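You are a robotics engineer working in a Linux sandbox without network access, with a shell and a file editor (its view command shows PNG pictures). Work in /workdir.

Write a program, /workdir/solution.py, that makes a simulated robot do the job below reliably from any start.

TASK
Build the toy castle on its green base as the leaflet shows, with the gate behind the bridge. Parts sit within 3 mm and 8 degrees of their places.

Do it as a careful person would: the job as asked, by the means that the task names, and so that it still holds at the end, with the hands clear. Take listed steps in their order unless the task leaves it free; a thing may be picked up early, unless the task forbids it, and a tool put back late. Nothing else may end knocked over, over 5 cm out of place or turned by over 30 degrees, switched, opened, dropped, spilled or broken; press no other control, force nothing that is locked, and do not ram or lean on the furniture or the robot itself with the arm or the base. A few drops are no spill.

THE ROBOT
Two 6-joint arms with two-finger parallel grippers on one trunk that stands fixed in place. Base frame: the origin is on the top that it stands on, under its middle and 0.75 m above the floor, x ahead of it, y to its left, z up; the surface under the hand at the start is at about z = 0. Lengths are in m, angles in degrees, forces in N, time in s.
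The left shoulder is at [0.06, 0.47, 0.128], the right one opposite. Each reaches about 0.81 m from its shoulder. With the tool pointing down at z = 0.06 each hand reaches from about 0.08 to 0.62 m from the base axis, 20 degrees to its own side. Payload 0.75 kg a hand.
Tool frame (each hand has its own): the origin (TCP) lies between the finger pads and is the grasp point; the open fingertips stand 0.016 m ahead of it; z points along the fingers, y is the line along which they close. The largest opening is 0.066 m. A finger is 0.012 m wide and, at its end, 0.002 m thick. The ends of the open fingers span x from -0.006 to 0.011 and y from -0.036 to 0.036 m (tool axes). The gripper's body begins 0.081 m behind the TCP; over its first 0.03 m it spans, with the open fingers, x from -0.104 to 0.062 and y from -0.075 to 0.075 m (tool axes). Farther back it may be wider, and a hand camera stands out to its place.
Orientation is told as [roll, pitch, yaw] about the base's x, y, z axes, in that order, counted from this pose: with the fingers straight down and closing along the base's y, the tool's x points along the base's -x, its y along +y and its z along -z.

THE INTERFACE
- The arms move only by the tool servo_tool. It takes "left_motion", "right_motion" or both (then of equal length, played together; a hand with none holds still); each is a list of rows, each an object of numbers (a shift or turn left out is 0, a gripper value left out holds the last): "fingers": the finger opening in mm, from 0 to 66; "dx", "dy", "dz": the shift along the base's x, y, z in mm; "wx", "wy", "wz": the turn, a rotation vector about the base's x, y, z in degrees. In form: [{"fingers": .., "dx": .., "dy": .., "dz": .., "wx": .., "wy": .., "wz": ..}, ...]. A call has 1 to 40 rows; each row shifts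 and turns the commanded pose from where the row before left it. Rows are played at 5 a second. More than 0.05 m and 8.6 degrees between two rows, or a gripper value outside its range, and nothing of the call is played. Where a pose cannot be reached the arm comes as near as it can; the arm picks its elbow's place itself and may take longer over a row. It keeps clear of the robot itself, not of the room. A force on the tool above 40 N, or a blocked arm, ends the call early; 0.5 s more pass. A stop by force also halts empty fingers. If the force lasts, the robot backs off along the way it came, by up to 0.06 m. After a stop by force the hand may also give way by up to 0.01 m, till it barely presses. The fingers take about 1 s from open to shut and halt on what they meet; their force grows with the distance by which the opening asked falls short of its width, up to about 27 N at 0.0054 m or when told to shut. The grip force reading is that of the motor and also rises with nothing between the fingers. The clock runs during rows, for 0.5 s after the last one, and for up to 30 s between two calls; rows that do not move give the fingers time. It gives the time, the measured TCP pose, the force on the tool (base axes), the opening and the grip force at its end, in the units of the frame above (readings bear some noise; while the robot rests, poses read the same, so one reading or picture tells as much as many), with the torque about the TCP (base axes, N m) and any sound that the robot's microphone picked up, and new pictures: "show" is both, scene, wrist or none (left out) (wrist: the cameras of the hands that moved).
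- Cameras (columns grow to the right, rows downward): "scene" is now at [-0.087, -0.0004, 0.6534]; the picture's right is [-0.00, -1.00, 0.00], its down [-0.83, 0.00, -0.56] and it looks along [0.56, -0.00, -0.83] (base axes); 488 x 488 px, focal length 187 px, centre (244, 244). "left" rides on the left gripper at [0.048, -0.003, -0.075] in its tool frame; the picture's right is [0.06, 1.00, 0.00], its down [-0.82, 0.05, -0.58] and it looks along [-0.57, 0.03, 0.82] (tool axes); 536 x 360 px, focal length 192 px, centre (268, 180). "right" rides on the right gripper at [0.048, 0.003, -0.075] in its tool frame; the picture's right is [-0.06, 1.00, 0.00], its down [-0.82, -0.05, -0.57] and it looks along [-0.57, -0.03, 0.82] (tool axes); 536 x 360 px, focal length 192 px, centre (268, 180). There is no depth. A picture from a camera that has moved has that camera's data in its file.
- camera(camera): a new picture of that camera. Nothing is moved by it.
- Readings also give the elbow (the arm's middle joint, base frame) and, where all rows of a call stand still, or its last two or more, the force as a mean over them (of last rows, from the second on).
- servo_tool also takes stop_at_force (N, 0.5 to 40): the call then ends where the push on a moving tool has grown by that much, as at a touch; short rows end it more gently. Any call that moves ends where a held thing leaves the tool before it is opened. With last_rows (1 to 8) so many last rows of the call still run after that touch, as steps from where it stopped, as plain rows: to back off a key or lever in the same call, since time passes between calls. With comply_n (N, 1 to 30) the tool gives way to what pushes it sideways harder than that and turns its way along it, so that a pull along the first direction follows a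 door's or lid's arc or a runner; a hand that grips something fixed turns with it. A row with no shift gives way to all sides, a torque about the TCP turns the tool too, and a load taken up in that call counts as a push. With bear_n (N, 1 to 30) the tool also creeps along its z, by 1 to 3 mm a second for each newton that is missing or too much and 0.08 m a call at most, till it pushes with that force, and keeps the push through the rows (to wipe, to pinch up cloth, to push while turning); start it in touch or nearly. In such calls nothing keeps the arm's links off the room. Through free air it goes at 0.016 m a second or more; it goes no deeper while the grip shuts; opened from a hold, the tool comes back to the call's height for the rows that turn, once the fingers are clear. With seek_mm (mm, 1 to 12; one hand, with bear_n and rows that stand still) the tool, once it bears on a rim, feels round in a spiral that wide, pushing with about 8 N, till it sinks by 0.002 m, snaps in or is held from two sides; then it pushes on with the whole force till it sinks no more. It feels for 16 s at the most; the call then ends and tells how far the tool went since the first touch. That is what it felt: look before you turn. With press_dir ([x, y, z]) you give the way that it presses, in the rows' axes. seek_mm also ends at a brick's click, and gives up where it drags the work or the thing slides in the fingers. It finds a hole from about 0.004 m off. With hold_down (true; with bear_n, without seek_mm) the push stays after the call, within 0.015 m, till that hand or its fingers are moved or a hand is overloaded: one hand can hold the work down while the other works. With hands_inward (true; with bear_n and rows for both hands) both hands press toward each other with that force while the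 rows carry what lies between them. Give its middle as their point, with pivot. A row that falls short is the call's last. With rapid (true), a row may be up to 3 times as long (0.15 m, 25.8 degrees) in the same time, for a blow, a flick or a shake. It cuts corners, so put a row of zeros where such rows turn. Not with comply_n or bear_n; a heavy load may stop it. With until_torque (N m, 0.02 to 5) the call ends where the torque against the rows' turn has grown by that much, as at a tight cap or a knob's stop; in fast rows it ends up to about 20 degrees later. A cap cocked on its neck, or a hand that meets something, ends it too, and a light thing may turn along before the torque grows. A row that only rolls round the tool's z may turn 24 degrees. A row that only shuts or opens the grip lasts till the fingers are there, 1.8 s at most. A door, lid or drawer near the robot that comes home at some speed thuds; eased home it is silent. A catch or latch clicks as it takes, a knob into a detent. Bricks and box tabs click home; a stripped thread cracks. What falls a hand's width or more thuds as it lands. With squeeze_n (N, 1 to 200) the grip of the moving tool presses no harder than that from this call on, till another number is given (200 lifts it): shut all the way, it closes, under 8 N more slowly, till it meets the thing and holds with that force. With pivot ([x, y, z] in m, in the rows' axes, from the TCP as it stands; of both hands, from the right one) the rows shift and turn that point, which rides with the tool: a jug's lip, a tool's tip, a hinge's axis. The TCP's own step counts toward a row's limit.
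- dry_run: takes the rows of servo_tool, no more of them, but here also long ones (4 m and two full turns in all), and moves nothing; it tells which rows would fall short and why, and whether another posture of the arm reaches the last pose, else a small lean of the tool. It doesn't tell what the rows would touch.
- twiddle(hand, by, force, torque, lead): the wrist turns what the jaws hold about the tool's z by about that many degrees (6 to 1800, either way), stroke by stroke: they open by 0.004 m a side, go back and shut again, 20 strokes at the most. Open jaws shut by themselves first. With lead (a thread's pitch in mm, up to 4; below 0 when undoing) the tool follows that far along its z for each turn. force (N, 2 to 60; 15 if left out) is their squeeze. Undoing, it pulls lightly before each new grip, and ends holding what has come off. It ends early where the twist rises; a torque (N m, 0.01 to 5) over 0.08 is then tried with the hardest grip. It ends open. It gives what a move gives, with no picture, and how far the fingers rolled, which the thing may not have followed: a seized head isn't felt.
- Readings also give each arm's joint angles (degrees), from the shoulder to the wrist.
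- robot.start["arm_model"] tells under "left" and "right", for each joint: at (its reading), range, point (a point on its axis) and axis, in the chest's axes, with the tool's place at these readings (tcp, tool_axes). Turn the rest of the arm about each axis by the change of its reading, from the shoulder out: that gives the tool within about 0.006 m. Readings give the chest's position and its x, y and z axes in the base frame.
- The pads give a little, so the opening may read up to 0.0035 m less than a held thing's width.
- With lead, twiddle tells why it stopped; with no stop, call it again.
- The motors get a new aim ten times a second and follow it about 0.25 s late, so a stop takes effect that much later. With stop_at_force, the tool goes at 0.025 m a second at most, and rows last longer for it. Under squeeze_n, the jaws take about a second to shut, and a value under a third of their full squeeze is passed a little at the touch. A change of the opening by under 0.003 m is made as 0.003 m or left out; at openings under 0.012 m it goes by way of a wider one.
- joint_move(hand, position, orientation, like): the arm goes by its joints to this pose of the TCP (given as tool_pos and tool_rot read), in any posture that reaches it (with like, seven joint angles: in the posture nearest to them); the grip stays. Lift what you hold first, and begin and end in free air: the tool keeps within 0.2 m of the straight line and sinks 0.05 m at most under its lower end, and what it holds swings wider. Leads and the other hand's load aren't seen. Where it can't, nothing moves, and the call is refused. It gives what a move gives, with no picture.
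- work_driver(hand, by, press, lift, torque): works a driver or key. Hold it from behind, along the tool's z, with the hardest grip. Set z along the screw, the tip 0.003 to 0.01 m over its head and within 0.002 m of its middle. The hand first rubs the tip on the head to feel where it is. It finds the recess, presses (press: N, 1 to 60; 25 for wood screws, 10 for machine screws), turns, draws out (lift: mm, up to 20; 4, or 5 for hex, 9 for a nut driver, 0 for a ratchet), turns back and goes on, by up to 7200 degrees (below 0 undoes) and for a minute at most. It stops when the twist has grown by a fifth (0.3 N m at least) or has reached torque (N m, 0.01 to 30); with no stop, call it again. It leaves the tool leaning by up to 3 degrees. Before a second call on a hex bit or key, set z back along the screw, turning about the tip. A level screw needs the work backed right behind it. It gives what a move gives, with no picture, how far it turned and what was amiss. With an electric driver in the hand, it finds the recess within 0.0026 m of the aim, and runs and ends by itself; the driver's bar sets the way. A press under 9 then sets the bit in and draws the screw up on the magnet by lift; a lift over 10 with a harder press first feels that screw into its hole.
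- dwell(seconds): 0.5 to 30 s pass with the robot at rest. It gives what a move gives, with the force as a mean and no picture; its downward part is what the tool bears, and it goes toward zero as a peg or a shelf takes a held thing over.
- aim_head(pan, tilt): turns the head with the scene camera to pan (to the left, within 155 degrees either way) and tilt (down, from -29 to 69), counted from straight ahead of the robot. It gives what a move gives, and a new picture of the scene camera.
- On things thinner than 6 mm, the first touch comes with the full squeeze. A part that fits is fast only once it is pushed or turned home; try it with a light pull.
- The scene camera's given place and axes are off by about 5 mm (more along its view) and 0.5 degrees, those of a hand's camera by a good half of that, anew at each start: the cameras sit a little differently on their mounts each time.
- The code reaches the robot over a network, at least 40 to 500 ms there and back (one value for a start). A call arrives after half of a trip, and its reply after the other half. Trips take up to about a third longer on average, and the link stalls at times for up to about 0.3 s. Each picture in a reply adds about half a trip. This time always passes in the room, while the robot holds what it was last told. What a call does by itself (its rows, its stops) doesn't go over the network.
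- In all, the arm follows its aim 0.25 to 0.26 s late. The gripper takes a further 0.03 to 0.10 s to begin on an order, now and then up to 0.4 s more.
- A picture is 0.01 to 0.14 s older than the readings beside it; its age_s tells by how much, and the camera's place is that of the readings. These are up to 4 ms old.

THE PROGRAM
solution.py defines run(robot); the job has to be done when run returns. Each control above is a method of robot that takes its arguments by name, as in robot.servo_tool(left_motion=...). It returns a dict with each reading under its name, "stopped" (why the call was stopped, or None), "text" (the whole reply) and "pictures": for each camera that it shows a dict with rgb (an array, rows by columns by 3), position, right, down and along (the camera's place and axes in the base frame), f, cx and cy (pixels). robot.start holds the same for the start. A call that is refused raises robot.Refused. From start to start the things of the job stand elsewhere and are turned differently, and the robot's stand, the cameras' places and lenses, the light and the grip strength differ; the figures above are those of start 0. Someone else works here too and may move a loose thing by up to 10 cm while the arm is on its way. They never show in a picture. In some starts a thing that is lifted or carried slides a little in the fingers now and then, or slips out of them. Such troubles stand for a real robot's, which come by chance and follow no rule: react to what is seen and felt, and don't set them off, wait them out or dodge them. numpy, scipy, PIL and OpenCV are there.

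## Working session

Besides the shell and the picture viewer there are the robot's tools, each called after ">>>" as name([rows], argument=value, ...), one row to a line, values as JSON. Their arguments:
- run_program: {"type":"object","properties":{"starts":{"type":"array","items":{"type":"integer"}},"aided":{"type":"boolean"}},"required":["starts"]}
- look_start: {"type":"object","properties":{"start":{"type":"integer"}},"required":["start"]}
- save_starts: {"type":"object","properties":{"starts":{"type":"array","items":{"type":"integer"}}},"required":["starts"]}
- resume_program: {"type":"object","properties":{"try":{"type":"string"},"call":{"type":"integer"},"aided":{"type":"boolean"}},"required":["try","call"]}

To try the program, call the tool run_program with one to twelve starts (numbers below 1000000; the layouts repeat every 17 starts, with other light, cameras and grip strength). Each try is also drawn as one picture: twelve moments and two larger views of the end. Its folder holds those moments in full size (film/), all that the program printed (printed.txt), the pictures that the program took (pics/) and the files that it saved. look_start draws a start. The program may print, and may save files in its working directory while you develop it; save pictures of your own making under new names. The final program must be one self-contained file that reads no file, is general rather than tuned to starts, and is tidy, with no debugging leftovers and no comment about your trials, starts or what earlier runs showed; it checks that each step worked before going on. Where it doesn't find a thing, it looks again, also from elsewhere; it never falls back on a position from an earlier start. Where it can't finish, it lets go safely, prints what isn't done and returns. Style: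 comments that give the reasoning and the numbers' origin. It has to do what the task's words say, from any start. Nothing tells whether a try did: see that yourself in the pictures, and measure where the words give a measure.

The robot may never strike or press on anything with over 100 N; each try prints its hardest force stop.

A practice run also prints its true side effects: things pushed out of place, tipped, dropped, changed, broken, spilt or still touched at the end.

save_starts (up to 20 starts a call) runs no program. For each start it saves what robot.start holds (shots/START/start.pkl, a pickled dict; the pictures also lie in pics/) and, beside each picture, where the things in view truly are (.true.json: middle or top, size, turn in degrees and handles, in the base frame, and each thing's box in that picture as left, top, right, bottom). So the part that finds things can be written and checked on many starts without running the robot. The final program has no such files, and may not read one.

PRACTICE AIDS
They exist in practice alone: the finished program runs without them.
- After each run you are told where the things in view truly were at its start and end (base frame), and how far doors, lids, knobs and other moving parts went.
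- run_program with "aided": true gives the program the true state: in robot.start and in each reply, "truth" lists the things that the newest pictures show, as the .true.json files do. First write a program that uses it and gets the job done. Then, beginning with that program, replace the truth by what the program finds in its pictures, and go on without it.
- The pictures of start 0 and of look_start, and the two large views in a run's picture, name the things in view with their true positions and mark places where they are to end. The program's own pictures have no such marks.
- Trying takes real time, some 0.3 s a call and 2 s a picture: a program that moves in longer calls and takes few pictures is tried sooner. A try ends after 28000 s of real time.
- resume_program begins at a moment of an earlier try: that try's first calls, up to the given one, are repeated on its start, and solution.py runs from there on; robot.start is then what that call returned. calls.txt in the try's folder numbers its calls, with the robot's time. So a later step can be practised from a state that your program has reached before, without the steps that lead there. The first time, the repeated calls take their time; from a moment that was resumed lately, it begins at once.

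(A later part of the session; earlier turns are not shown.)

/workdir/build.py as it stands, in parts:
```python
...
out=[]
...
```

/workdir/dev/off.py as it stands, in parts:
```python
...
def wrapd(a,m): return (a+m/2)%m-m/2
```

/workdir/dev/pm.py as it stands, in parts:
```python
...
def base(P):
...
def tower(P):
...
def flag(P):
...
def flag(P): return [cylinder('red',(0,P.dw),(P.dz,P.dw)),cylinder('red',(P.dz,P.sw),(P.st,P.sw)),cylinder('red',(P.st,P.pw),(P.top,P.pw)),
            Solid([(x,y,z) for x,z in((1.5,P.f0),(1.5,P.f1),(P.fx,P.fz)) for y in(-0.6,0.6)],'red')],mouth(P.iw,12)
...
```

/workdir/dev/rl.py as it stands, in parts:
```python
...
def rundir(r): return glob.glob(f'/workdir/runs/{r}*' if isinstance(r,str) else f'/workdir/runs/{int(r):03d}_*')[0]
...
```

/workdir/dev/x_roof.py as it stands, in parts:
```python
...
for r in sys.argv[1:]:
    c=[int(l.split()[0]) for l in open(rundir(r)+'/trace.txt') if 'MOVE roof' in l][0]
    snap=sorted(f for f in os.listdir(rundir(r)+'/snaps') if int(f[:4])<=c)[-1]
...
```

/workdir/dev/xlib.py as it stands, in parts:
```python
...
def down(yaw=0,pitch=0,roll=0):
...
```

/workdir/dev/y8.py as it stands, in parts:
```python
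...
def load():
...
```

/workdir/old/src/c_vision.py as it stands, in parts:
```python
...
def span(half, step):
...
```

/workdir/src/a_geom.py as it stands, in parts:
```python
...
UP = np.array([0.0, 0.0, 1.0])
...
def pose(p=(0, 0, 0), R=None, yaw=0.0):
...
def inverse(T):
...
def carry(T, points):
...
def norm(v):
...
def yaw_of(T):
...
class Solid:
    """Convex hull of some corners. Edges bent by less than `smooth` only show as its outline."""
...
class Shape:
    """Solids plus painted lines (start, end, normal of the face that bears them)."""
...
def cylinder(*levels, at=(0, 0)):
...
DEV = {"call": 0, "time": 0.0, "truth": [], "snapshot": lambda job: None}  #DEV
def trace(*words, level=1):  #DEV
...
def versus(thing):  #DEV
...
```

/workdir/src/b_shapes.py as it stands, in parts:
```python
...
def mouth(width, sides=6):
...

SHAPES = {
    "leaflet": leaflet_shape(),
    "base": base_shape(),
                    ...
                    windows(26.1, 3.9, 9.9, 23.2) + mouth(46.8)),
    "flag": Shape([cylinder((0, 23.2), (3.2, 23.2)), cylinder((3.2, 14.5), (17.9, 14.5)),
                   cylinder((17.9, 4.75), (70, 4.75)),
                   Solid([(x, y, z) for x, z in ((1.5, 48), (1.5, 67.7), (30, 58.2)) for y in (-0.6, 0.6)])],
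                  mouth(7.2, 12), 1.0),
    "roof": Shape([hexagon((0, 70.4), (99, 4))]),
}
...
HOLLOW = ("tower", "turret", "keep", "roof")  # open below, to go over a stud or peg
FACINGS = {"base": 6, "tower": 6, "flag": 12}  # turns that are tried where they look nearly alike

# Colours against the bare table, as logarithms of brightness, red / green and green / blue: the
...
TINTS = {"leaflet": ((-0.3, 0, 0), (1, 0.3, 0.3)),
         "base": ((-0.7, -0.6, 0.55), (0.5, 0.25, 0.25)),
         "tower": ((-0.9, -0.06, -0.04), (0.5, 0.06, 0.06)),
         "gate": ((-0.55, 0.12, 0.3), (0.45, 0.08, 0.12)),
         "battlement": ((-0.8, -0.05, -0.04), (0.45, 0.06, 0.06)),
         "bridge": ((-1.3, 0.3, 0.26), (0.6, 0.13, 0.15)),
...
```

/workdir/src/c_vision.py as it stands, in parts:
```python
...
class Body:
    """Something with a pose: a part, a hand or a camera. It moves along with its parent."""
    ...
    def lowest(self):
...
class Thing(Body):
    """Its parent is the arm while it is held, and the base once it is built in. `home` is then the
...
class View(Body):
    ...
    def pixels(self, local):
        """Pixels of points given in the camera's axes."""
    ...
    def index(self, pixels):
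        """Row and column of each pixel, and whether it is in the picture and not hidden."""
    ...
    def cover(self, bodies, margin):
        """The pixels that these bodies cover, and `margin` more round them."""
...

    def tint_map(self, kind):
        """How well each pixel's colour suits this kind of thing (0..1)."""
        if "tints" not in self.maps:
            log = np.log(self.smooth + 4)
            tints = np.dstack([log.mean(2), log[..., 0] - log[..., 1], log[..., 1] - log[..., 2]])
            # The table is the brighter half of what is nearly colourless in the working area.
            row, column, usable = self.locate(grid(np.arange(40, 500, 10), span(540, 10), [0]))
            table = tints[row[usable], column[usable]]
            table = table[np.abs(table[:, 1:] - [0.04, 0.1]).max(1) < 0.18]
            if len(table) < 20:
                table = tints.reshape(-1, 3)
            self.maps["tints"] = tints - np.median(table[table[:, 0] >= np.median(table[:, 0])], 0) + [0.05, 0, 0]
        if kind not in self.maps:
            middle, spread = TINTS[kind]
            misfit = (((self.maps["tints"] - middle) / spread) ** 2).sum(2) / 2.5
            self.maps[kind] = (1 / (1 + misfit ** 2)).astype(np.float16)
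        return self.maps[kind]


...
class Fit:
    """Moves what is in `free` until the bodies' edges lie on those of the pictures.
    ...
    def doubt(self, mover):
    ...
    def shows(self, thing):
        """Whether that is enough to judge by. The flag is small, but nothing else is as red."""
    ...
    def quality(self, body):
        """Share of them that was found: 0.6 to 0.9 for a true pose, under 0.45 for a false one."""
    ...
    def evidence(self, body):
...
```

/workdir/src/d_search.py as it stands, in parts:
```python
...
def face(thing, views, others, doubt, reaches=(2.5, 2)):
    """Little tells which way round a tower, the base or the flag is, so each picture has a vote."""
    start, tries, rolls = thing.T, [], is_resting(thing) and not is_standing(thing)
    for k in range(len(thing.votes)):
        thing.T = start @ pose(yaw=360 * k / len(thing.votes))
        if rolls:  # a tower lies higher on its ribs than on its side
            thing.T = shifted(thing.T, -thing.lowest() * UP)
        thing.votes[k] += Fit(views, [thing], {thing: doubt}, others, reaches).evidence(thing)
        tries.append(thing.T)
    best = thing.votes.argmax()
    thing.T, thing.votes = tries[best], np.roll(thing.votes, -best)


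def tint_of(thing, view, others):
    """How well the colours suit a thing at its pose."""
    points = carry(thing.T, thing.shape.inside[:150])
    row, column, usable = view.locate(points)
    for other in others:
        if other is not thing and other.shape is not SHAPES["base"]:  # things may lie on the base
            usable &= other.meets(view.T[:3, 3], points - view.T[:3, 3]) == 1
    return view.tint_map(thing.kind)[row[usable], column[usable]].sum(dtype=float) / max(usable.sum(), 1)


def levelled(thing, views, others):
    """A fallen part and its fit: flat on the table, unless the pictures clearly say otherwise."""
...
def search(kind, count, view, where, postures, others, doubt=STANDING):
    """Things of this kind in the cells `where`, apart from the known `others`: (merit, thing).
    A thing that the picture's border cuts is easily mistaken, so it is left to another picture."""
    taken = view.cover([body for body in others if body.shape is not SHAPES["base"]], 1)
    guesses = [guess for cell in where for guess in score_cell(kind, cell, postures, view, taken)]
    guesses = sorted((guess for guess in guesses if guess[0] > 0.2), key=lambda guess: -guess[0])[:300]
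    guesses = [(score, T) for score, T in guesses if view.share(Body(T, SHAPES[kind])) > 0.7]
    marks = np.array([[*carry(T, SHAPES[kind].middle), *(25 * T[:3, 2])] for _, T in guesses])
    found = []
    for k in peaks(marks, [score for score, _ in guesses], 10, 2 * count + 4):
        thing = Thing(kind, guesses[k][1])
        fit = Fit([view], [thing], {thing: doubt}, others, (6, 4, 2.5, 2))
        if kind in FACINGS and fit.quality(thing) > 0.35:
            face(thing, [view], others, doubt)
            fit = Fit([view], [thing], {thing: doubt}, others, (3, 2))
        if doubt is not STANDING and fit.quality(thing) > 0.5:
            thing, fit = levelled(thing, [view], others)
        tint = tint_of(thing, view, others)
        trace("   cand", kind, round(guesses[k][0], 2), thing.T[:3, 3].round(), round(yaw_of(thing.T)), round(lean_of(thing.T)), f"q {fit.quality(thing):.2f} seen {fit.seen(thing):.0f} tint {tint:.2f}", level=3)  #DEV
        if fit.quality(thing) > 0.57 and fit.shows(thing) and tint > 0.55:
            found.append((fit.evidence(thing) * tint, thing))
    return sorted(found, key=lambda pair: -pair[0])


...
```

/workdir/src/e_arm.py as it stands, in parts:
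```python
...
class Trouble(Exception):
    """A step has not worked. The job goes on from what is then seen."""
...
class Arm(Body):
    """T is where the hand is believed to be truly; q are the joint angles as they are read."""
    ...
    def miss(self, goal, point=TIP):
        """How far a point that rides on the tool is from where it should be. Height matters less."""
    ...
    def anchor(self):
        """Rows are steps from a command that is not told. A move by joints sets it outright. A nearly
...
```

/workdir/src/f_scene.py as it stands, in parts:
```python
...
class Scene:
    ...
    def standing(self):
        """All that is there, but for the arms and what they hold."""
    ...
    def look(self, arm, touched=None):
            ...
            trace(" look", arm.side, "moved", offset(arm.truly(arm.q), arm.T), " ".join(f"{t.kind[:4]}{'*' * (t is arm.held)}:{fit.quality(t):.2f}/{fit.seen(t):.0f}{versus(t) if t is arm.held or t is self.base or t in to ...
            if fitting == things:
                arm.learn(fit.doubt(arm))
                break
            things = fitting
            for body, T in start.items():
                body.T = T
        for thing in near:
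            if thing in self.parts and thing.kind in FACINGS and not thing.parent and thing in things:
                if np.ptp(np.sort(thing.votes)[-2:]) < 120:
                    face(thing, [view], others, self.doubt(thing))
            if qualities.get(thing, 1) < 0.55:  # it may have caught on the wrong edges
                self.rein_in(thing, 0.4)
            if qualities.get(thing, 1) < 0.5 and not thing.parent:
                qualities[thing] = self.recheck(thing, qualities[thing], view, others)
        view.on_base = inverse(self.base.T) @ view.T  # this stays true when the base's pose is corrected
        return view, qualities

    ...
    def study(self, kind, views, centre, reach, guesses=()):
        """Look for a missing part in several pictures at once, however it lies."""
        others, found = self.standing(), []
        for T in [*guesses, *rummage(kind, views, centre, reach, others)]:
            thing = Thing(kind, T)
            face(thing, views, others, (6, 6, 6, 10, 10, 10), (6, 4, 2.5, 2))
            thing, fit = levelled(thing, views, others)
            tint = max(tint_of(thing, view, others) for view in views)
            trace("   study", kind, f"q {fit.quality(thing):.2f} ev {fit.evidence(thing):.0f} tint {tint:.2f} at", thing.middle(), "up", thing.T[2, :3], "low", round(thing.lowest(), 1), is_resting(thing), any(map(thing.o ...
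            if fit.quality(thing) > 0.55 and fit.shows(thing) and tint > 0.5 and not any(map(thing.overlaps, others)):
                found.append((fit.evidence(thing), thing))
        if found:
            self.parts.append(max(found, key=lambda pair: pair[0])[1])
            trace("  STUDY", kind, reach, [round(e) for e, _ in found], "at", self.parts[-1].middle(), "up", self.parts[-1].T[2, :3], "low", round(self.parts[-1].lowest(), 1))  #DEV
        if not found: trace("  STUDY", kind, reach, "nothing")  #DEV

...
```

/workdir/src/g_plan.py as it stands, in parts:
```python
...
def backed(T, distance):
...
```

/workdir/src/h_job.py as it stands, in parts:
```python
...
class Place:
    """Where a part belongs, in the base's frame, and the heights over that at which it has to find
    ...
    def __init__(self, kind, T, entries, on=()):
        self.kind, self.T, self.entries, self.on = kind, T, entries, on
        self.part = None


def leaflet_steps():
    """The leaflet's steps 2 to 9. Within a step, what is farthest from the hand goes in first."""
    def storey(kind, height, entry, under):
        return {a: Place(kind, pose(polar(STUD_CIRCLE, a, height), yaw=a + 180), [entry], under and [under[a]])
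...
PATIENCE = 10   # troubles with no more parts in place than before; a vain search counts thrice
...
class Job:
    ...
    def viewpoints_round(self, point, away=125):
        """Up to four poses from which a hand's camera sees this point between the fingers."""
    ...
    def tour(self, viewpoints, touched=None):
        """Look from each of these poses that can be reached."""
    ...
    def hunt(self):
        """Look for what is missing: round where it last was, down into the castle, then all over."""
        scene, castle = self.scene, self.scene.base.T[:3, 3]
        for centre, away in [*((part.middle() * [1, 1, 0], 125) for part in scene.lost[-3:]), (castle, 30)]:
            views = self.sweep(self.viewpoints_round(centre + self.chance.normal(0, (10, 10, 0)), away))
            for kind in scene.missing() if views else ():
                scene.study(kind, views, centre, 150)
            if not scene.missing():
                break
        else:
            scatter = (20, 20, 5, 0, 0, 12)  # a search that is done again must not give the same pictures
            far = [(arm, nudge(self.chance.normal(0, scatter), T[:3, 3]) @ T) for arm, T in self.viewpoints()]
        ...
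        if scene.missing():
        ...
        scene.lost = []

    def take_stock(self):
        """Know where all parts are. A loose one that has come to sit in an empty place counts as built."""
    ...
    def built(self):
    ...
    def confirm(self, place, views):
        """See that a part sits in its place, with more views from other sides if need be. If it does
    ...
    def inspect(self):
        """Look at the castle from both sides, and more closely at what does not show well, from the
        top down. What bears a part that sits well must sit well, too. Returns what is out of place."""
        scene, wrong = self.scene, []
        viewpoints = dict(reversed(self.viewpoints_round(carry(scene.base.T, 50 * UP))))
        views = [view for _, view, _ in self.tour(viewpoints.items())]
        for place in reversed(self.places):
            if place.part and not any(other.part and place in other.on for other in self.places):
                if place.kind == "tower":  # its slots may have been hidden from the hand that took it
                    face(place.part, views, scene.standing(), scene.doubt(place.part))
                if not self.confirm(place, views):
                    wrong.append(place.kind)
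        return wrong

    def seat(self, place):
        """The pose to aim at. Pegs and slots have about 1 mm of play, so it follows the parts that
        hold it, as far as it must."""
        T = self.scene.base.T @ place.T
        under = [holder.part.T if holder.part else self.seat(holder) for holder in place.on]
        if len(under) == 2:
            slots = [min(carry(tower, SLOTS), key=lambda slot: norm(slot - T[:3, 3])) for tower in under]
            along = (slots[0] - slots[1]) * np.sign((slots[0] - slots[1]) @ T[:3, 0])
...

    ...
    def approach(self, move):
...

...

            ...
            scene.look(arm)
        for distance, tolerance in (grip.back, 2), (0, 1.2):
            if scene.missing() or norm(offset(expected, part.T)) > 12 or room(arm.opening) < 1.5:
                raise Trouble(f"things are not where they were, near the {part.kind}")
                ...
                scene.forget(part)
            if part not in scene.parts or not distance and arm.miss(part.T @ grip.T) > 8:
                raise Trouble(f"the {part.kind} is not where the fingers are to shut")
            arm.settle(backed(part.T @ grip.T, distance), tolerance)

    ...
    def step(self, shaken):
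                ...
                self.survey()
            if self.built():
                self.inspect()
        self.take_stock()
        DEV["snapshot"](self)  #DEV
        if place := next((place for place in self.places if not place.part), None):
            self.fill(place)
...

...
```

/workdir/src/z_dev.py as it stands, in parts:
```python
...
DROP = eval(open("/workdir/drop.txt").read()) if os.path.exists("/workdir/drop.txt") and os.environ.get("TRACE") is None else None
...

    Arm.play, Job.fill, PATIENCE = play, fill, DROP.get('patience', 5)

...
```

```bash
cd /workdir && python - <<'E'
import re
def sub(path, old, new, count=1):
    s=open(path).read(); assert s.count(old)>=1, (path, old); assert count!=1 or s.count(old)==1,(path,old,s.count(old))
    open(path,'w').write(s.replace(old,new))
sub('src/b_shapes.py','''SHAPES = {
    "leaflet"''','''# The pennant is so thin that only its outline shows.
POLE = Shape([cylinder((0, 23.2), (3.2, 23.2)), cylinder((3.2, 14.5), (17.9, 14.5)), cylinder((17.9, 4.75), (70, 4.75))])
PENNANT = Shape([Solid([(x, y, z) for x, z in ((1.5, 48), (1.5, 67.7), (30, 58.2)) for y in (-0.6, 0.6)], 180)])

SHAPES = {
    "leaflet"''')
sub('src/b_shapes.py','''    "flag": Shape([cylinder((0, 23.2), (3.2, 23.2)), cylinder((3.2, 14.5), (17.9, 14.5)),
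                   cylinder((17.9, 4.75), (70, 4.75)),
                   Solid([(x, y, z) for x, z in ((1.5, 48), (1.5, 67.7), (30, 58.2)) for y in (-0.6, 0.6)])],
                  mouth(7.2, 12), 1.0),
''','''    "flag": Shape(POLE.solids + PENNANT.solids, mouth(7.2, 12), 1.0),
''')
sub('src/b_shapes.py','''FACINGS = {"base": 6, "tower": 6, "flag": 12}  # turns that are tried where they look nearly alike
''','''FACINGS = {"base": 6, "tower": 6}             # turns that are tried where they look nearly alike
''')
sub('src/c_vision.py','''    def tint_map(self, kind):
        """How well each pixel's colour suits this kind of thing (0..1)."""
        if "tints" not in self.maps:''','''    def tints(self):
        """Each pixel's colour against that of the table, in the terms of TINTS."""
        if "tints" not in self.maps:''')
sub('src/c_vision.py','''        if kind not in self.maps:
            middle, spread = TINTS[kind]
            misfit = (((self.maps["tints"] - middle) / spread) ** 2).sum(2) / 2.5
''','''        return self.maps["tints"]

    def tint_map(self, kind):
        """How well each pixel's colour suits this kind of thing (0..1)."""
        if kind not in self.maps:
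            middle, spread = TINTS[kind]
            misfit = (((self.tints() - middle) / spread) ** 2).sum(2) / 2.5
''')
sub('src/d_search.py','''    """Little tells which way round a tower, the base or the flag is, so each picture has a vote."""
''','''    """Little tells which way round a tower or the base is, so each picture has a vote."""
''')
sub('src/d_search.py','''def tint_of(thing, view, others):''','''def find_pennant(flag, views, others, favour=15):
    """The flag's edges fit at nearly any turn, so its pennant is found by colour. Red pixels speak
    for a turn, colourless ones against it, and those between (a roof, or glare) not at all. The
    flag is turned where that beats its present turn by `favour` pixels."""
    yaws, votes = span(179, 3), 0
    for view in views:
        eye = view.T[:3, 3]
        front = [body for body in others if norm(body.middle() - eye) < norm(flag.middle() - eye)
                 and body.shape is not SHAPES["base"]]
        red = np.interp(view.tints()[..., 1], (0.03, 0.12, 0.45, 0.6), (-1, 0, 0, 1))
        red[view.hidden | view.cover([Body(flag.T, POLE), *front], 1)] = 0
        votes += np.array([red[view.cover([Body(flag.T @ pose(yaw=yaw), PENNANT)], 0)].sum() for yaw in yaws])
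    if votes.max() > votes[np.abs(yaws) < 5].max() + favour:
        trace("  pennant", yaws[votes.argmax()], round(votes.max()), round(votes[np.abs(yaws) < 5].max()), versus(flag))  #DEV
        flag.T = flag.T @ pose(yaw=yaws[votes.argmax()])


def tint_of(thing, view, others):''')
sub('src/d_search.py','''        if kind in FACINGS and fit.quality(thing) > 0.35:
            face(thing, [view], others, doubt)
            fit''','''        if kind in (*FACINGS, "flag") and fit.quality(thing) > 0.35:
            if kind == "flag":
                find_pennant(thing, [view], others, 0)
            face(thing, [view], others, doubt)
            fit''')
sub('src/f_scene.py','''            if thing in self.parts and thing.kind in FACINGS and not thing.parent and thing in things:
                if np.ptp(np.sort(thing.votes)[-2:]) < 120:
                    face(thing, [view], others, self.doubt(thing))
''','''            if thing in self.parts and not thing.parent and thing in things:
                if thing.kind == "flag":
                    find_pennant(thing, [view], others)
                elif thing.kind in FACINGS and np.ptp(np.sort(thing.votes)[-2:]) < 120:
                    face(thing, [view], others, self.doubt(thing))
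''')
E
grep -n "def refit" -A 14 src/f_scene.py
```

```text
176:    def refit(self, part, views):
177-        """A copy of a built part as these pictures together show it, free to stand high or to lean,
178-        and the quality of its fit: 0 if they hardly show it. The flag is tried at several turns."""
179-        others, tries = [body for body in self.standing() if body is not part], []
180-        for view in views:
181-            view.T = self.base.T @ view.on_base
182-        for yaw in span(18, 6) if part.kind == "flag" else [0]:
183-            thing = Thing(part.kind, part.T @ pose(yaw=yaw))
184-            fit = Fit(views, [thing], {thing: (1.5, 1.5, 1.5, 1, 1, 3)}, others)
185-            tries.append((fit.evidence(thing), thing, max(fit.quality(thing), 0.01) * fit.shows(thing)))
186-        return max(tries, key=lambda t: t[0])[1:]
187-
188-    def find(self, arm, view, lying):
189-        """Look through a picture for the parts that are missing, and return those that it shows."""
190-        where = [cell for cell in (AFAR if lying else NEARBY) if norm(cell - view.T[:3, 3]) < 450]
```

```bash
cd /workdir/dev && cat > y14.py <<'E'
"""flag refit from wrong beliefs, on the view after placing and on the inspection's two"""
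from y8 import *
import re
os.environ['TRACE']='0'
runs=collections.defaultdict(dict)
for d,v,th,others,err in load():
    if d['state']=='built': v.on_base=inverse(d['base'][0])@v.T; runs[d['r']][d['call']]=(d,v,th,others,err)
def old(part,views,others):
    tries=[]
    for yaw in span(18,6):
        thing=Thing('flag',part.T@pose(yaw=yaw)); fit=Fit(views,[thing],{thing:(1.5,1.5,1.5,1,1,3)},others); tries.append((fit.evidence(thing),thing,fit.quality(thing)))
    return max(tries,key=lambda t:t[0])[1:]
def new(part,views,others):
    thing=Thing('flag',part.T)
    Fit(views,[thing],{thing:(1.5,1.5,1.5,1,1,3)},others); find_pennant(thing,views,others)
    fit=Fit(views,[thing],{thing:(1.5,1.5,1.5,1,1,3)},others)
    return thing,fit.quality(thing)
for r,L in runs.items():
    tr=open(rundir(r)+'/trace.txt').read().split('\n'); looks=[int(l.split()[0]) for l in tr if ' look ' in l]
    for l in tr:
        m=re.match(r' *(\d+) .* refit flag (\d)',l)
        if not m or m[2] not in '12': continue
        k=looks.index(int(m[1])); calls=[c for c in looks[k+1-int(m[2]):k+1] if c in L]
        if not calls: continue
        d,v,th,others,err=L[calls[-1]]; views=[L[c][1] for c in calls]
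        for w in views: w.T=d['base'][0]@w.on_base
        T0=th.T; line=f'{r[-3:]} {calls}'
        for f in (old,new):
            line+=' |'
            for wrong in (0,8,-8,13,-13,20,-20,90,180):
                th.T=T0@pose(yaw=wrong-err); t,q=f(th,views,others); line+=f' {wrapd(yaw_of(t.T)-yaw_of(T0)+err,360):4.0f}'
        th.T=T0; print(line,flush=True)
E
python y14.py
```

```text
106 [464] |   -3   -2   -1   -2   -2   -1   -1   82 -161 |   -1   10   -1   -1   -1   -1   -1   -1   -1
107 [439] |   -0   -0   -0   -0   -0    0   -0   89 -166 |    0    0    0    0    0    0    0    0    0
108 [541] |    2    1    0    1    2    1    0   84 -178 |    1    6    1    0    1    1    1    1 -178
109 [453] |   -2   -1   -0   -1   -1   -0   -2   83 -160 |   -1   -1   -1   -1   -1   -1   -1   -1   -1
110 [472] |    1    2    1   -0    1    2   -2   83 -166 |    1    1    0    1   -1    1    0    0    0
111 [458] |    0    0    0    0    1    0   -0   96 -161 |    0    1    0    0   -1    0    0    0    0
112 [436] |   -0   -1   -0   -1    0    0   -0   92  162 |   -0   -0   -1   -1   -0   -1   -1   -0   -0
112 [436, 440] |    1    0    0    0   -2    0   -0   72  170 |   -0   -0   -0   -0   -0   -0   -0   -0   -1
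114 [470] |   -0   -1   -1   -0   -0    0   -1   90 -161 |    0    0    0    0    0    0    0    0    0
115 [452] |   -1   -2   -2   -1   -2   -1   -2  103 -168 |   -1    6   -2   10   -1   15   -1   -1    4
115 [452, 459] |   -1   -2   -2   -2   -2    0   -2  106 -173 |   -2    2   -2   -1   -2   -1   -1   -1   -1
115 [546] |   -0    0   -0   -1    0    0   -0   78  167 |   -0   -0   -6   -0   -0   -0   -0   -0   -0
115 [546, 550] |   -0   12   -2   12   -1   12   -2   94  169 |   -1   -1   -1   -1   -1   -0   -1   -1   -1
115 [641, 647] |   -6   -5   -3   -2   -3    0   -3   74  161 |   -1   -1   -2   -1   -3   -0   -1   -1   -1
```

```bash
cd /workdir && python - <<'E'
def sub(path, old, new):
    s=open(path).read(); assert s.count(old)==1,(path,old,s.count(old))
    open(path,'w').write(s.replace(old,new))
sub('src/f_scene.py','''        others, tries = [body for body in self.standing() if body is not part], []
        for view in views:
            view.T = self.base.T @ view.on_base
        for yaw in span(18, 6) if part.kind == "flag" else [0]:
            thing = Thing(part.kind, part.T @ pose(yaw=yaw))
            fit = Fit(views, [thing], {thing: (1.5, 1.5, 1.5, 1, 1, 3)}, others)
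            tries.append((fit.evidence(thing), thing, max(fit.quality(thing), 0.01) * fit.shows(thing)))
        return max(tries, key=lambda t: t[0])[1:]
''','''        def fitted(T):
            thing = Thing(part.kind, T)
            fit = Fit(views, [thing], {thing: (1.5, 1.5, 1.5, 1, 1, 3)}, others)
            return fit.evidence(thing), thing, max(fit.quality(thing), 0.01) * fit.shows(thing)

        others = [body for body in self.standing() if body is not part]
        for view in views:
            view.T = self.base.T @ view.on_base
        _, thing, quality = fitted(part.T)
        if part.kind == "flag":
            find_pennant(thing, views, others)
            _, thing, quality = max((fitted(thing.T @ pose(yaw=yaw)) for yaw in (0, -6, 6)), key=lambda t: t[0])
        return thing, quality
''')
sub('src/h_job.py','''        for distance, tolerance in (grip.back, 2), (0, 1.2):
''','''        for distance, limit, tolerance in (grip.back, 25, 2), (0, 8, 1.2):
''')
sub('src/h_job.py','''            if part not in scene.parts or not distance and arm.miss(part.T @ grip.T) > 8:
''','''            if part not in scene.parts or arm.miss(backed(part.T @ grip.T, distance)) > limit:
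''')
sub('dev/y14.py','''    fit=Fit(views,[thing],{thing:(1.5,1.5,1.5,1,1,3)},others)
    return thing,fit.quality(thing)
''','''    tries=[]
    for yaw in (0,-6,6):
        t=Thing('flag',thing.T@pose(yaw=yaw)); fit=Fit(views,[t],{t:(1.5,1.5,1.5,1,1,3)},others); tries.append((fit.evidence(t),t,fit.quality(t)))
    return max(tries,key=lambda t:t[0])[1:]
''')
sub('dev/y14.py','for f in (old,new)','for f in (new,)')
E
grep -h " tint " runs/036*/trace.txt | grep miss | awk '{for(i=1;i<=NF;i++) if($i=="miss") print $(i+1)}' | sort -n | awk '{a[NR]=$1} END{print NR, a[int(NR*.5)], a[int(NR*.9)], a[int(NR*.99)], a[NR-1], a[NR]}'; cd dev; python y14.py
```

```text
329 1.5784942210564545 3.152971795288666 6.557263157540875 7.136286904618564 84.14674799441367
106 [464] |   -0   -1   -2   -1   -1   -1   -1   -1   -1
107 [439] |   -0   -0   -1   -0   -0   -0   -0   -0    1
108 [541] |    1    1    1    1    0    1    1    1 -172
109 [453] |   -1   -1   -1   -1   -1   -1   -0   -1   -1
110 [472] |    2    1    1    1    1    1    0    1    1
111 [458] |    0    1   -2   -0   -1   -0   -0    0    0
112 [436] |    0   -0   -2   -0    0   -1   -1   -0   -1
112 [436, 440] |    0   -1   -0   -1   -1   -1   -1    0   -0
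114 [470] |    1   -0   -0   -0    0    0   -0   -0   -0
115 [452] |   -2    6   -2    5   -1   15   -1   -1   -2
115 [452, 459] |   -2   -2   -2   -2   -2   -1   -1   -2   -2
115 [546] |   -1    0   -0    0   -0   -0    0    0    0
115 [546, 550] |   -0   -2   -1   -0   -1   -0   -1   -1   -0
115 [641, 647] |   -3   -2   -4    0   -3   -0   -2    0    0
```

```bash
cd /workdir && for r in runs/036*; do echo $r $(grep -h " refit batt" $r/trace.txt | awk '{printf "%s:%.2f ", $5, $6}') '| gate' $(grep -h " refit gate" $r/trace.txt | awk '{printf "%s:%.2f ", $5, $6}') '| brid' $(grep -h " refit brid" $r/trace.txt | awk '{printf "%s:%.2f ", $5, $6}'); done; grep -n "sits batt\|refit batt" runs/036_start115/trace.txt | cut -c1-150
```

```text
runs/036_start106 1:0.89 2:0.81 1:0.89 2:0.00 3:0.75 3:0.41 4:0.52 | gate 1:0.86 4:0.00 5:0.81 | brid 1:0.93 2:0.86
runs/036_start107 1:0.86 1:0.89 2:0.00 3:0.76 3:0.62 | gate 1:0.84 3:0.00 4:0.72 | brid 1:0.86 2:0.81
runs/036_start108 1:0.88 1:0.85 2:0.00 3:0.51 4:0.62 4:0.43 5:0.50 | gate 1:0.92 5:0.69 | brid 1:0.90 2:0.85
runs/036_start109 1:0.89 1:0.90 2:0.00 3:0.00 4:0.67 4:0.60 | gate 1:0.84 4:0.79 | brid 1:0.96 2:0.82
runs/036_start110 1:0.89 1:0.86 2:0.00 3:0.72 3:0.00 4:0.62 | gate 1:0.88 4:0.00 5:0.68 | brid 1:0.94 2:0.84
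runs/036_start111 1:0.87 1:0.92 2:0.00 3:0.61 3:0.60 | gate 1:0.86 3:0.00 4:0.78 | brid 1:0.93 2:0.85
runs/036_start112 1:0.86 1:0.86 2:0.00 3:0.46 4:0.57 4:0.49 | gate 1:0.85 4:0.72 | brid 1:0.88 2:0.79
runs/036_start113 1:0.91 1:0.90 6:0.46 7:0.51 7:0.47 8:0.44 9:0.50 2:0.00 3:0.53 4:0.50 4:0.37 5:0.37 6:0.51 2:0.00 3:0.54 4:0.57 4:0.38 5:0.34 6:0.46 7:0.44 8:0.46 2:0.00 3:0.61 2:0.00 3:0.60 2:0.00 3:0.69 | gate 1:0.86 9:0.54 6:0.53 8:0.61 3:0.55 4:0.60 3:0.50 4:0.61 3:0.59 | brid 1:0.91 6:0.74 2:0.79 2:0.84 2:0.81 2:0.76 2:0.75
runs/036_start114 1:0.92 2:0.84 3:0.78 1:0.88 2:0.57 2:0.00 3:0.63 | gate 1:0.88 3:0.00 4:0.73 | brid 1:0.92 2:0.83
runs/036_start115 1:0.91 1:0.93 2:0.65 2:0.54 3:0.62 2:0.47 3:0.60 3:0.52 4:0.58 2:0.00 3:0.62 3:0.00 4:0.00 5:0.69 | gate 1:0.78 3:0.66 4:0.72 5:0.59 | brid 1:0.94 2:0.87 2:0.86 2:0.87
161: 207  416.2   refit battlement 1 0.9059661195983322
162: 207  416.2   sits battlement [ 1.26  1.91 -1.53  0.5  -0.04 -0.24] (8.5 -1.5 -1.4 | 0.8) (7.7 -2.3 0.0 | 1.0)
215: 275  549.2   refit battlement 1 0.929075348954831
216: 275  549.2   sits battlement [-0.67  0.06 -0.59  0.07  0.39  0.22] (5.8 -2.9 -0.6 | 0.3) (6.6 -2.5 0.0 | 1.1)
374: 481  935.3   refit battlement 2 0.6470976498326605
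375: 481  935.3   sits battlement [-0.59  0.46 -0.69  0.15  0.18  0.05] (6.0 -3.5 -0.7 | 0.2) (6.8 -3.6 0.0 | 1.2)
376: 481  935.3   refit battlement 2 0.5382511221140647
378: 487  947.1   refit battlement 3 0.6235509475444
379: 487  947.1   sits battlement [-0.26  0.79 -0.33 -0.07  0.12 -0.14] (7.0 -3.5 -0.3 | 1.1) (6.6 -3.3 0.0 | 1.2)
502: 647 1251.2   refit battlement 2 0.4653906064734383
504: 649 1254.7   refit battlement 3 0.6049051921886107
505: 649 1254.7   sits battlement [-0.66  0.26 -0.85  0.12  0.29  0.19] (5.9 -3.0 -0.8 | 0.1) (6.5 -2.7 0.0 | 0.9)
506: 649 1254.7   refit battlement 3 0.517319990645274
508: 655 1266.1   refit battlement 4 0.5810169487678151
509: 655 1266.1   sits battlement [-0.39  0.17 -0.05 -0.04  0.16 -1.37] (6.7 -3.4 0.0 | -0.5) (6.7 -2.5 0.0 | 0.9)
548: 691 1335.0   refit battlement 2 0.0
550: 693 1338.7   refit battlement 3 0.6213098653604695
551: 693 1338.7   sits battlement [-0.97  0.27 -0.31  0.01  0.04  0.96] (5.9 -2.5 -0.3 | 0.7) (6.8 -2.2 0.0 | 0.8)
552: 693 1338.7   refit battlement 3 0.0
554: 699 1350.1   refit battlement 4 0.0
556: 702 1355.6   refit battlement 5 0.6883510937440042
557: 702 1355.6   sits battlement [-0.11 -0.15 -0.44  0.12  0.61 -0.38] (7.2 -3.4 -0.4 | 0.4) (6.9 -2.2 0.0 | 0.8)
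```

```bash
cd /workdir && python - <<'E'
def sub(path, old, new):
    s=open(path).read(); assert s.count(old)==1,(path,old,s.count(old))
    open(path,'w').write(s.replace(old,new))
sub('src/h_job.py','''        """Look for what is missing: round where it last was, down into the castle, then all over."""
''','''        """Look for what is missing: round where it last was, down into the castle, then all over.
        It may also have dropped onto its own peg."""
''')
sub('src/h_job.py','''                scene.study(kind, views, centre, 150)
''','''                seats = [self.seat(place) for place in self.places if place.kind == kind and not place.part]
                scene.study(kind, views, centre, 150, [T @ pose(yaw=yaw) for T in seats for yaw in range(0, 60, 15)])
''')
sub('src/h_job.py','''        """Look at the castle from both sides, and more closely at what does not show well, from the
        top down. What bears a part that sits well must sit well, too. Returns what is out of place."""
        scene, wrong = self.scene, []
        viewpoints = dict(reversed(self.viewpoints_round(carry(scene.base.T, 50 * UP))))
        views = [view for _, view, _ in self.tour(viewpoints.items())]
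        for place in reversed(self.places):
            if place.part and not any(other.part and place in other.on for other in self.places):
                if place.kind == "tower":  # its slots may have been hidden from the hand that took it
                    face(place.part, views, scene.standing(), scene.doubt(place.part))
                if not self.confirm(place, views):
                    wrong.append(place.kind)
        return wrong
''','''        """Look at the castle from both sides, and more closely at what does not show well, from the
        top down. What bears a part that sits well must sit well, too, and a wall cannot get out of
        its slots while its towers stand. Returns what is out of place."""
        scene, wrong = self.scene, []
        viewpoints = dict(reversed(self.viewpoints_round(carry(scene.base.T, 50 * UP))))
        views = [view for _, view, _ in self.tour(viewpoints.items())]
        for place in sorted(reversed(self.places), key=Place.is_wall):
            borne = [other for other in self.places if other.part and place in other.on]
            if place.is_wall() and all(tower.part for tower in place.on) or not all(map(Place.is_wall, borne)):
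                continue
            if place.part and place.kind == "tower" and not borne:  # its slots may have been hidden so far
                face(place.part, views, scene.standing(), scene.doubt(place.part))
            if place.part and not self.confirm(place, views):
                wrong.append(place.kind)
        return wrong
''')
sub('src/h_job.py','''        self.part = None

''','''        self.part = None

    def is_wall(self):
        return len(self.on) == 2

''')
sub('src/h_job.py','''        if len(under) == 2:
''','''        if place.is_wall():
''')
sub('src/h_job.py','''            if self.built():
                self.inspect()
''','''            if self.built():
                with contextlib.suppress(NotFound):  # a part that is not known may hide others
                    self.take_stock()
                self.inspect()
''')
sub('src/f_scene.py','''            thing, fit = levelled(thing, views, others)
            tint''','''            if kind == "flag":
                find_pennant(thing, views, others)
            thing, fit = levelled(thing, views, others)
            tint''')
E
python build.py; grep -n "TROUBLE\|MOVE roof\|FORGET" runs/036_start113/trace.txt | cut -c1-200 | head; ls runs/036_start113/snaps | tr '\n' ' '
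```

```text
2417 lines
66:  92  175.9 TROUBLE the tower is not where the fingers are to shut 
379: 488  840.4 MOVE roof lean 0>0 start pitch [29.99 -0.  ] w 45 right direct cost 2.2 from [ 455.38 -470.73   -0.  ] to [334.43  82.81 118.71] pitch [30.    0.09] grip cost 0
407: 522  898.8 MOVE roof lean 0>0 start pitch [29.99  0.  ] w 45 right direct cost 2.4 from [ 348.11 -335.78   -0.  ] to [462.38  10.55 118.94] pitch [30.    0.09] grip cost 0
436: 557  957.4 MOVE roof lean 0>0 start pitch [22.51  0.  ] w 45 right direct cost 0.2 from [ 343.45 -214.54   -0.  ] to [335.19 -63.36 118.83] pitch [22.5  0.1] grip cost 0
444: 570  983.8 TROUBLE stopped in row 23 (right hand): the held thing left the tool; the commanded pose is now the measured one 
445: 573  987.6   FORGET roof [335.17 -63.64 164.04]
467: 608 1053.8   FORGET turret [332.67 -61.55  73.79]
562: 732 1358.7 TROUBLE not to be found: roof, turret 
599: 773 1436.9   FORGET roof [483.75 -71.57  12.22]
635: 800 1519.0   FORGET roof [486.18 -79.65  44.49]
0054.pkl 0081.pkl 0109.pkl 0139.pkl 0165.pkl 0210.pkl 0244.pkl 0270.pkl 0302.pkl 0334.pkl 0369.pkl 0403.pkl 0428.pkl 0454.pkl 0482.pkl 0519.pkl 0554.pkl 
```

```bash
cd /workdir && echo /workdir/runs/036_start113/snaps/0554.pkl > resume.txt
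```

```text
(no output)
```

>>> resume_program(try="036_start113", call=554, aided=true)

```text
start 113: the program ran to its end; ended at 1092 s after 80 calls; force stops 0; side effects: none; picture: runs/037_start113/film.png
truly, at the start (base frame, m): castle base middle [0.352, 0.013, 0.013], turned -90.0 degrees; grey tower middle [0.164, 0.116, 0.035], turned -65.0 degrees; cream turret middle [0.291, 0.215, 0.035], turned -61.0 degrees; brown roof middle [0.318, -0.212, 0.05], turned -55.0 degrees; grey tower middle [0.174, 0.275, 0.035], turned 50.0 degrees; cream turret middle [0.334, 0.316, 0.035], turned -103.0 degrees; brown roof middle [0.323, -0.332, 0.05], turned -60.0 degrees; grey tower middle [0.251, 0.438, 0.035], turned 147.0 degrees; cream turret middle [0.367, 0.421, 0.035], turned -79.0 degrees; brown roof middle [0.43, -0.465, 0.05], turned -32.0 degrees; beige gate middle [0.127, -0.137, 0.029], turned -56.0 degrees; grey battlement middle [0.224, -0.242, 0.029], turned -72.0 degrees; grey battlement middle [0.176, -0.357, 0.029], turned -68.0 degrees; white keep middle [0.419, 0.219, 0.07], turned -108.0 degrees; brown bridge middle [0.466, -0.183, 0.009], turned -117.0 degrees; leaflet middle [0.626, -0.022, 0.133], turned -91.0 degrees
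truly, at the end (base frame, m): castle base middle [0.353, 0.013, 0.013], turned -90.0 degrees; grey tower middle [0.312, 0.084, 0.047], turned -90.0 degrees; cream turret middle [0.31, -0.06, 0.109], turned -90.0 degrees; brown roof middle [0.31, -0.06, 0.169], turned -120.0 degrees; grey tower middle [0.434, 0.012, 0.047], turned 150.0 degrees; cream turret middle [0.31, 0.087, 0.109], turned -30.0 degrees; brown roof middle [0.438, 0.013, 0.169], turned -121.0 degrees; grey tower middle [0.312, -0.057, 0.047], turned 30.0 degrees; cream turret middle [0.438, 0.012, 0.109], turned -91.0 degrees; brown roof middle [0.31, 0.087, 0.169], turned -60.0 degrees; beige gate middle [0.31, 0.014, 0.041], turned -90.0 degrees; grey battlement middle [0.374, -0.024, 0.041], turned -151.0 degrees; grey battlement middle [0.373, 0.05, 0.041], turned -31.0 degrees; white keep middle [0.353, 0.012, 0.082], turned -90.0 degrees; red flag middle [0.352, 0.003, 0.175], turned -90.0 degrees; brown bridge middle [0.272, 0.013, 0.021], turned -90.0 degrees
Trouble: stopped in row 7 (right hand): the held thing left the tool; the commanded pose is now the measured one.
The castle is built.
```

```bash
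cd /workdir && rm resume.txt; cut -c1-230 runs/037_start113/trace.txt | grep -v "settle\|   study" | head -70
```

```text
 557  961.4 MOVE roof lean 0>0 start pitch [22.51  0.  ] w 45 right direct cost 0.2 from [ 343.45 -214.54   -0.  ] to [335.19 -63.36 118.83] pitch [22.5  0.1] grip cost 0
 562  969.6  look right moved [ 0.15  0.34  0.39 -0.18 -0.01  0.03] base:0.78/442(24.6 -2.1 0.0 | -0.3) towe:0.90/117 turr:0.92/268 roof:0.72/529 roof:0.86/152
 562  969.6   tint 0.9769889322916666 miss 1.4642418957850794 opening 65.8
 565  973.2  look right moved [-0.14 -0.35 -0.49  0.06 -0.02 -0.23] base:0.48/318(24.5 -1.7 0.0 | -0.2) towe:0.86/148 turr:0.89/354 roof:0.76/728
 565  973.2   recheck base [377.46  11.26   0.02] 0.48 -> 0.81 tint 0.70 [-0.2  -4.46 -0.   -0.    0.    0.11]
 565  973.2   tint 0.9812239583333333 miss 1.9602061996414095 opening 65.8
 566  975.7  grasp error [ 0.74 -0.46 -1.17 -0.12  0.14  0.02] (25.1 -3.5 -0.0 | 0.1)
 567  978.4  closed 42.4 45 18.4
 568  980.7 TROUBLE stopped in row 7 (right hand): the held thing left the tool; the commanded pose is now the measured one 
 572  984.3   SLID roof [  1.14  -2.41 -31.95  -0.35   0.64  -0.43]
 572  984.3  look right moved [-0.06  1.5   0.17 -0.17 -0.02  0.01] base:0.72/376(24.3 -6.0 0.0 | -0.1) towe:0.83/209 turr:0.67/177 roof*:0.80/696(25.2 -2.2 0.0 | -0.1)
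 578  996.7 base [375.53  11.29   0.02] -0.6518468974704322 (22.5 -1.7 0.0 | -0.7)
 582 1004.0  look right moved [-3.01 -0.38 -0.15  0.09 -0.06 -0.08] base:0.79/370(22.5 -1.5 0.0 | -0.6) keep:0.75/267 towe:0.78/86 towe:0.65/114 towe:0.78/155 turr:0.90/332 turr:0.87/107 turr:0.96/110 flag:0.76/195 gate:0.70/79 ro
 589 1016.7  look left moved [-1.86  3.93  0.16 -0.16 -0.1  -1.13] base:0.77/379(22.5 -1.5 0.0 | -0.7) towe:0.84/142 towe:0.66/95 turr:0.74/187 turr:0.85/117 turr:0.86/107 flag:0.83/144 roof:0.68/483 roof:0.72/309 brid:0.85/178
 589 1016.7   refit roof 2 0.7516230393007393
 589 1016.7   sits roof [ 1.26  0.3   0.2  -0.12  0.2  -1.15] (23.6 -2.1 0.1 | -0.9) (22.5 -1.5 0.0 | -0.7)
 589 1016.7   refit roof 2 0.6892974815449908
 589 1016.7   sits roof [-1.1   0.19  0.15 -0.15  0.06  0.07] (22.7 -1.0 -0.2 | -0.7) (22.5 -1.5 0.0 | -0.7)
 589 1016.7   refit flag 2 0.7990349090678187
 589 1016.7   sits flag [ 0.01 -0.87 -0.13  0.02  0.03  0.71] (23.3 -1.7 -0.2 | -0.0) (22.5 -1.5 0.0 | -0.7)
 589 1016.7   refit turret 2 0.8616814474985018
 589 1016.7   sits turret [ 0.86 -0.47  0.21  0.   -0.07  0.28] (21.8 -1.9 0.0 | -0.5) (22.5 -1.5 0.0 | -0.7)
 589 1016.7   refit bridge 2 0.8224467325472153
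 589 1016.7   sits bridge [-0.63 -0.66 -0.07  0.12 -0.19 -0.04] (22.9 -1.1 -0.2 | -0.8) (22.5 -1.5 0.0 | -0.7)
 595 1025.3 MOVE roof lean 0>0 start pitch [22.5 -0. ] w 53 right direct cost 0.2 from [ 346.12 -216.11    0.  ] to [332.31 -61.59 118.82] pitch [22.5  0.1] grip cost 0
 600 1035.0  look right moved [ 1.97  1.42 -0.02  0.03 -0.21  0.99] base:0.76/435(22.7 -2.4 0.0 | 0.1) towe:0.90/113 turr:0.91/277 roof:0.69/498 roof:0.87/143
 600 1035.0   tint 0.9771826171875 miss 1.1845212223219748 opening 65.8
 603 1038.7  look right moved [ 0.44 -0.04 -0.08  0.07  0.15 -0.01] base:0.79/220(22.6 -2.4 0.0 | 0.4) towe:0.90/206 turr:0.90/361 roof:0.83/948
 603 1038.7   tint 0.9729427083333333 miss 1.318041561175462 opening 65.8
 605 1042.8  grasp error [ 0.22 -0.3   0.02 -0.09  0.11  0.2 ] (25.8 -1.5 -0.0 | 0.9)
 606 1045.3  closed 52.0 53 10.0
 610 1053.9  look right moved [-0.52 -1.14  0.06  0.14 -0.03  0.18] base:0.93/306(22.7 -2.2 0.0 | 0.4) towe:0.98/133 turr:0.87/276 roof:0.72/127 roof:0.78/103 brid:0.80/128 roof*:0.95/901(23.6 -3.0 0.7 | 0.3)
 610 1053.9  hover error [  2.34   3.05 -12.84   1.69  -0.99   0.05]
 612 1056.6  look right moved [-0.13 -0.3  -0.47  0.04  0.    0.02] base:0.96/329(22.7 -2.2 0.0 | 0.4) towe:0.97/100 turr:0.89/382 roof:0.74/141 roof:0.91/121 brid:0.82/146 roof*:0.95/854(24.0 -2.1 0.9 | 0.3)
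 612 1056.6  hover error [ 1.95  1.09  0.91  0.13 -0.25  0.04]
 613 1059.0  entry error [-0.65  0.07 -0.22 -0.    0.14 -0.03] aside [0. 0. 0.]
 614 1061.1  down to 17 left [ 1.62  0.11  0.07 -0.01 -0.28 -0.05]
 615 1061.1  look right moved [ 0.02 -0.34 -0.26  0.09 -0.05  0.01] base:0.95/331(22.7 -2.3 0.0 | 0.4) towe:0.93/131 turr:0.92/236 roof:0.75/169 roof:0.90/151 brid:0.87/151 roof*:0.95/834(23.9 -2.1 0.6 | 0.4)
 615 1061.1  is at 17 [-2.09 -0.03 -0.19 -0.15  0.44  0.06]
 617 1064.8  home, left [-0.19 -0.53 -0.05 -0.05 -0.06 -0.06]
 621 1069.5  look right moved [ 0.53 -0.56 -0.23  0.04  0.12  0.21] base:0.91/331(22.7 -2.2 0.0 | 0.4) towe:0.73/112 towe:0.72/117 towe:0.77/129 turr:0.87/140 turr:0.95/93 turr:0.90/93 flag:0.98/84 roof:0.85/483(24.3 -2.2 -0.2 | 0
 621 1069.5   refit roof 1 0.8416675681391206
 621 1069.5   sits roof [ 0.76  0.83 -0.06  0.12  0.11  0.1 ] (24.3 -2.2 -0.2 | 0.5) (22.7 -2.2 0.0 | 0.4)
 623 1072.3  look right moved [ 0.12 -0.23  0.34 -0.08 -0.04 -0.05] base:0.76/361(22.6 -2.1 0.0 | 0.4) towe:0.67/107 towe:0.78/147 turr:0.90/140 turr:0.93/87 turr:0.90/94 flag:0.86/87 roof:0.86/530 roof:0.68/335 roof:0.72/304 brid
 629 1083.1  look left moved [-2.4  -1.23 -0.56 -0.11  0.06  0.91] base:0.76/378(22.9 -2.1 0.0 | 0.4) towe:0.76/152 towe:0.70/90 turr:0.91/78 turr:0.84/118 turr:0.75/120 flag:0.85/144 roof:0.72/311 roof:0.69/547 roof:0.72/332 brid
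 629 1083.1   refit roof 2 0.7935730257532803
 629 1083.1   sits roof [0.51 0.48 0.34 0.26 0.01 0.02] (24.2 -2.4 0.2 | 0.4) (22.9 -2.1 0.0 | 0.4)
 629 1083.1   refit roof 2 0.7227604312163589
 629 1083.1   sits roof [ 1.21  0.41  0.06 -0.15  0.28 -0.96] (23.9 -1.0 -0.0 | 0.4) (22.9 -2.1 0.0 | 0.4)
 629 1083.1   refit roof 2 0.6863188425124257
 629 1083.1   sits roof [-1.02  0.06  0.07 -0.11  0.17  0.11] (21.7 -2.6 -0.3 | 0.5) (22.9 -2.1 0.0 | 0.4)
 629 1083.1   refit flag 2 0.8355362692461482
 629 1083.1   sits flag [ 0.06 -0.75 -0.07  0.1   0.16  0.22] (23.7 -2.2 -0.2 | 0.6) (22.9 -2.1 0.0 | 0.4)
 629 1083.1   refit bridge 2 0.8538975797646324
 629 1083.1   sits bridge [-0.59 -0.59 -0.02  0.03  0.03  0.03] (23.3 -3.2 -0.1 | 0.4) (22.9 -2.1 0.0 | 0.4)
 634 1091.7 END cpu 13.428001494
```

```bash
cd /workdir && python - <<'E'
def sub(path, old, new):
    s=open(path).read(); assert s.count(old)==1,(path,old,s.count(old))
    open(path,'w').write(s.replace(old,new))
sub('src/z_dev.py','''    Arm.play, Job.fill, PATIENCE = play''','''    plain_settle = Arm.settle

    def settle(self, goal, tolerance, *point):
        plain_settle(self, goal, tolerance, *point)
        if self.held and DEV.get("place") in DROP.get("hover", ()) and dropped[DEV["place"]] < 1 and self.held.lowest() > 12:
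            dropped[DEV["place"]] += 1
            plain_play(self, [{"fingers": min(66, self.opening + 12)}] + [{"dx": 0.0}] * 3)
            trace("TEST DROP hover", self.held.kind, self.held.T[:3, 3])
            plain_play(self, [{"dz": 15.0}] * 4)
            self.anchor()
            raise Trouble("test drop")

    Arm.settle = settle
    Arm.play, Job.fill, PATIENCE = play''')
E
python build.py; echo 'dict(places=[], hover=list(np.random.default_rng().permutation(15)[:5]), patience=6)' > drop.txt
```

```text
2430 lines
```

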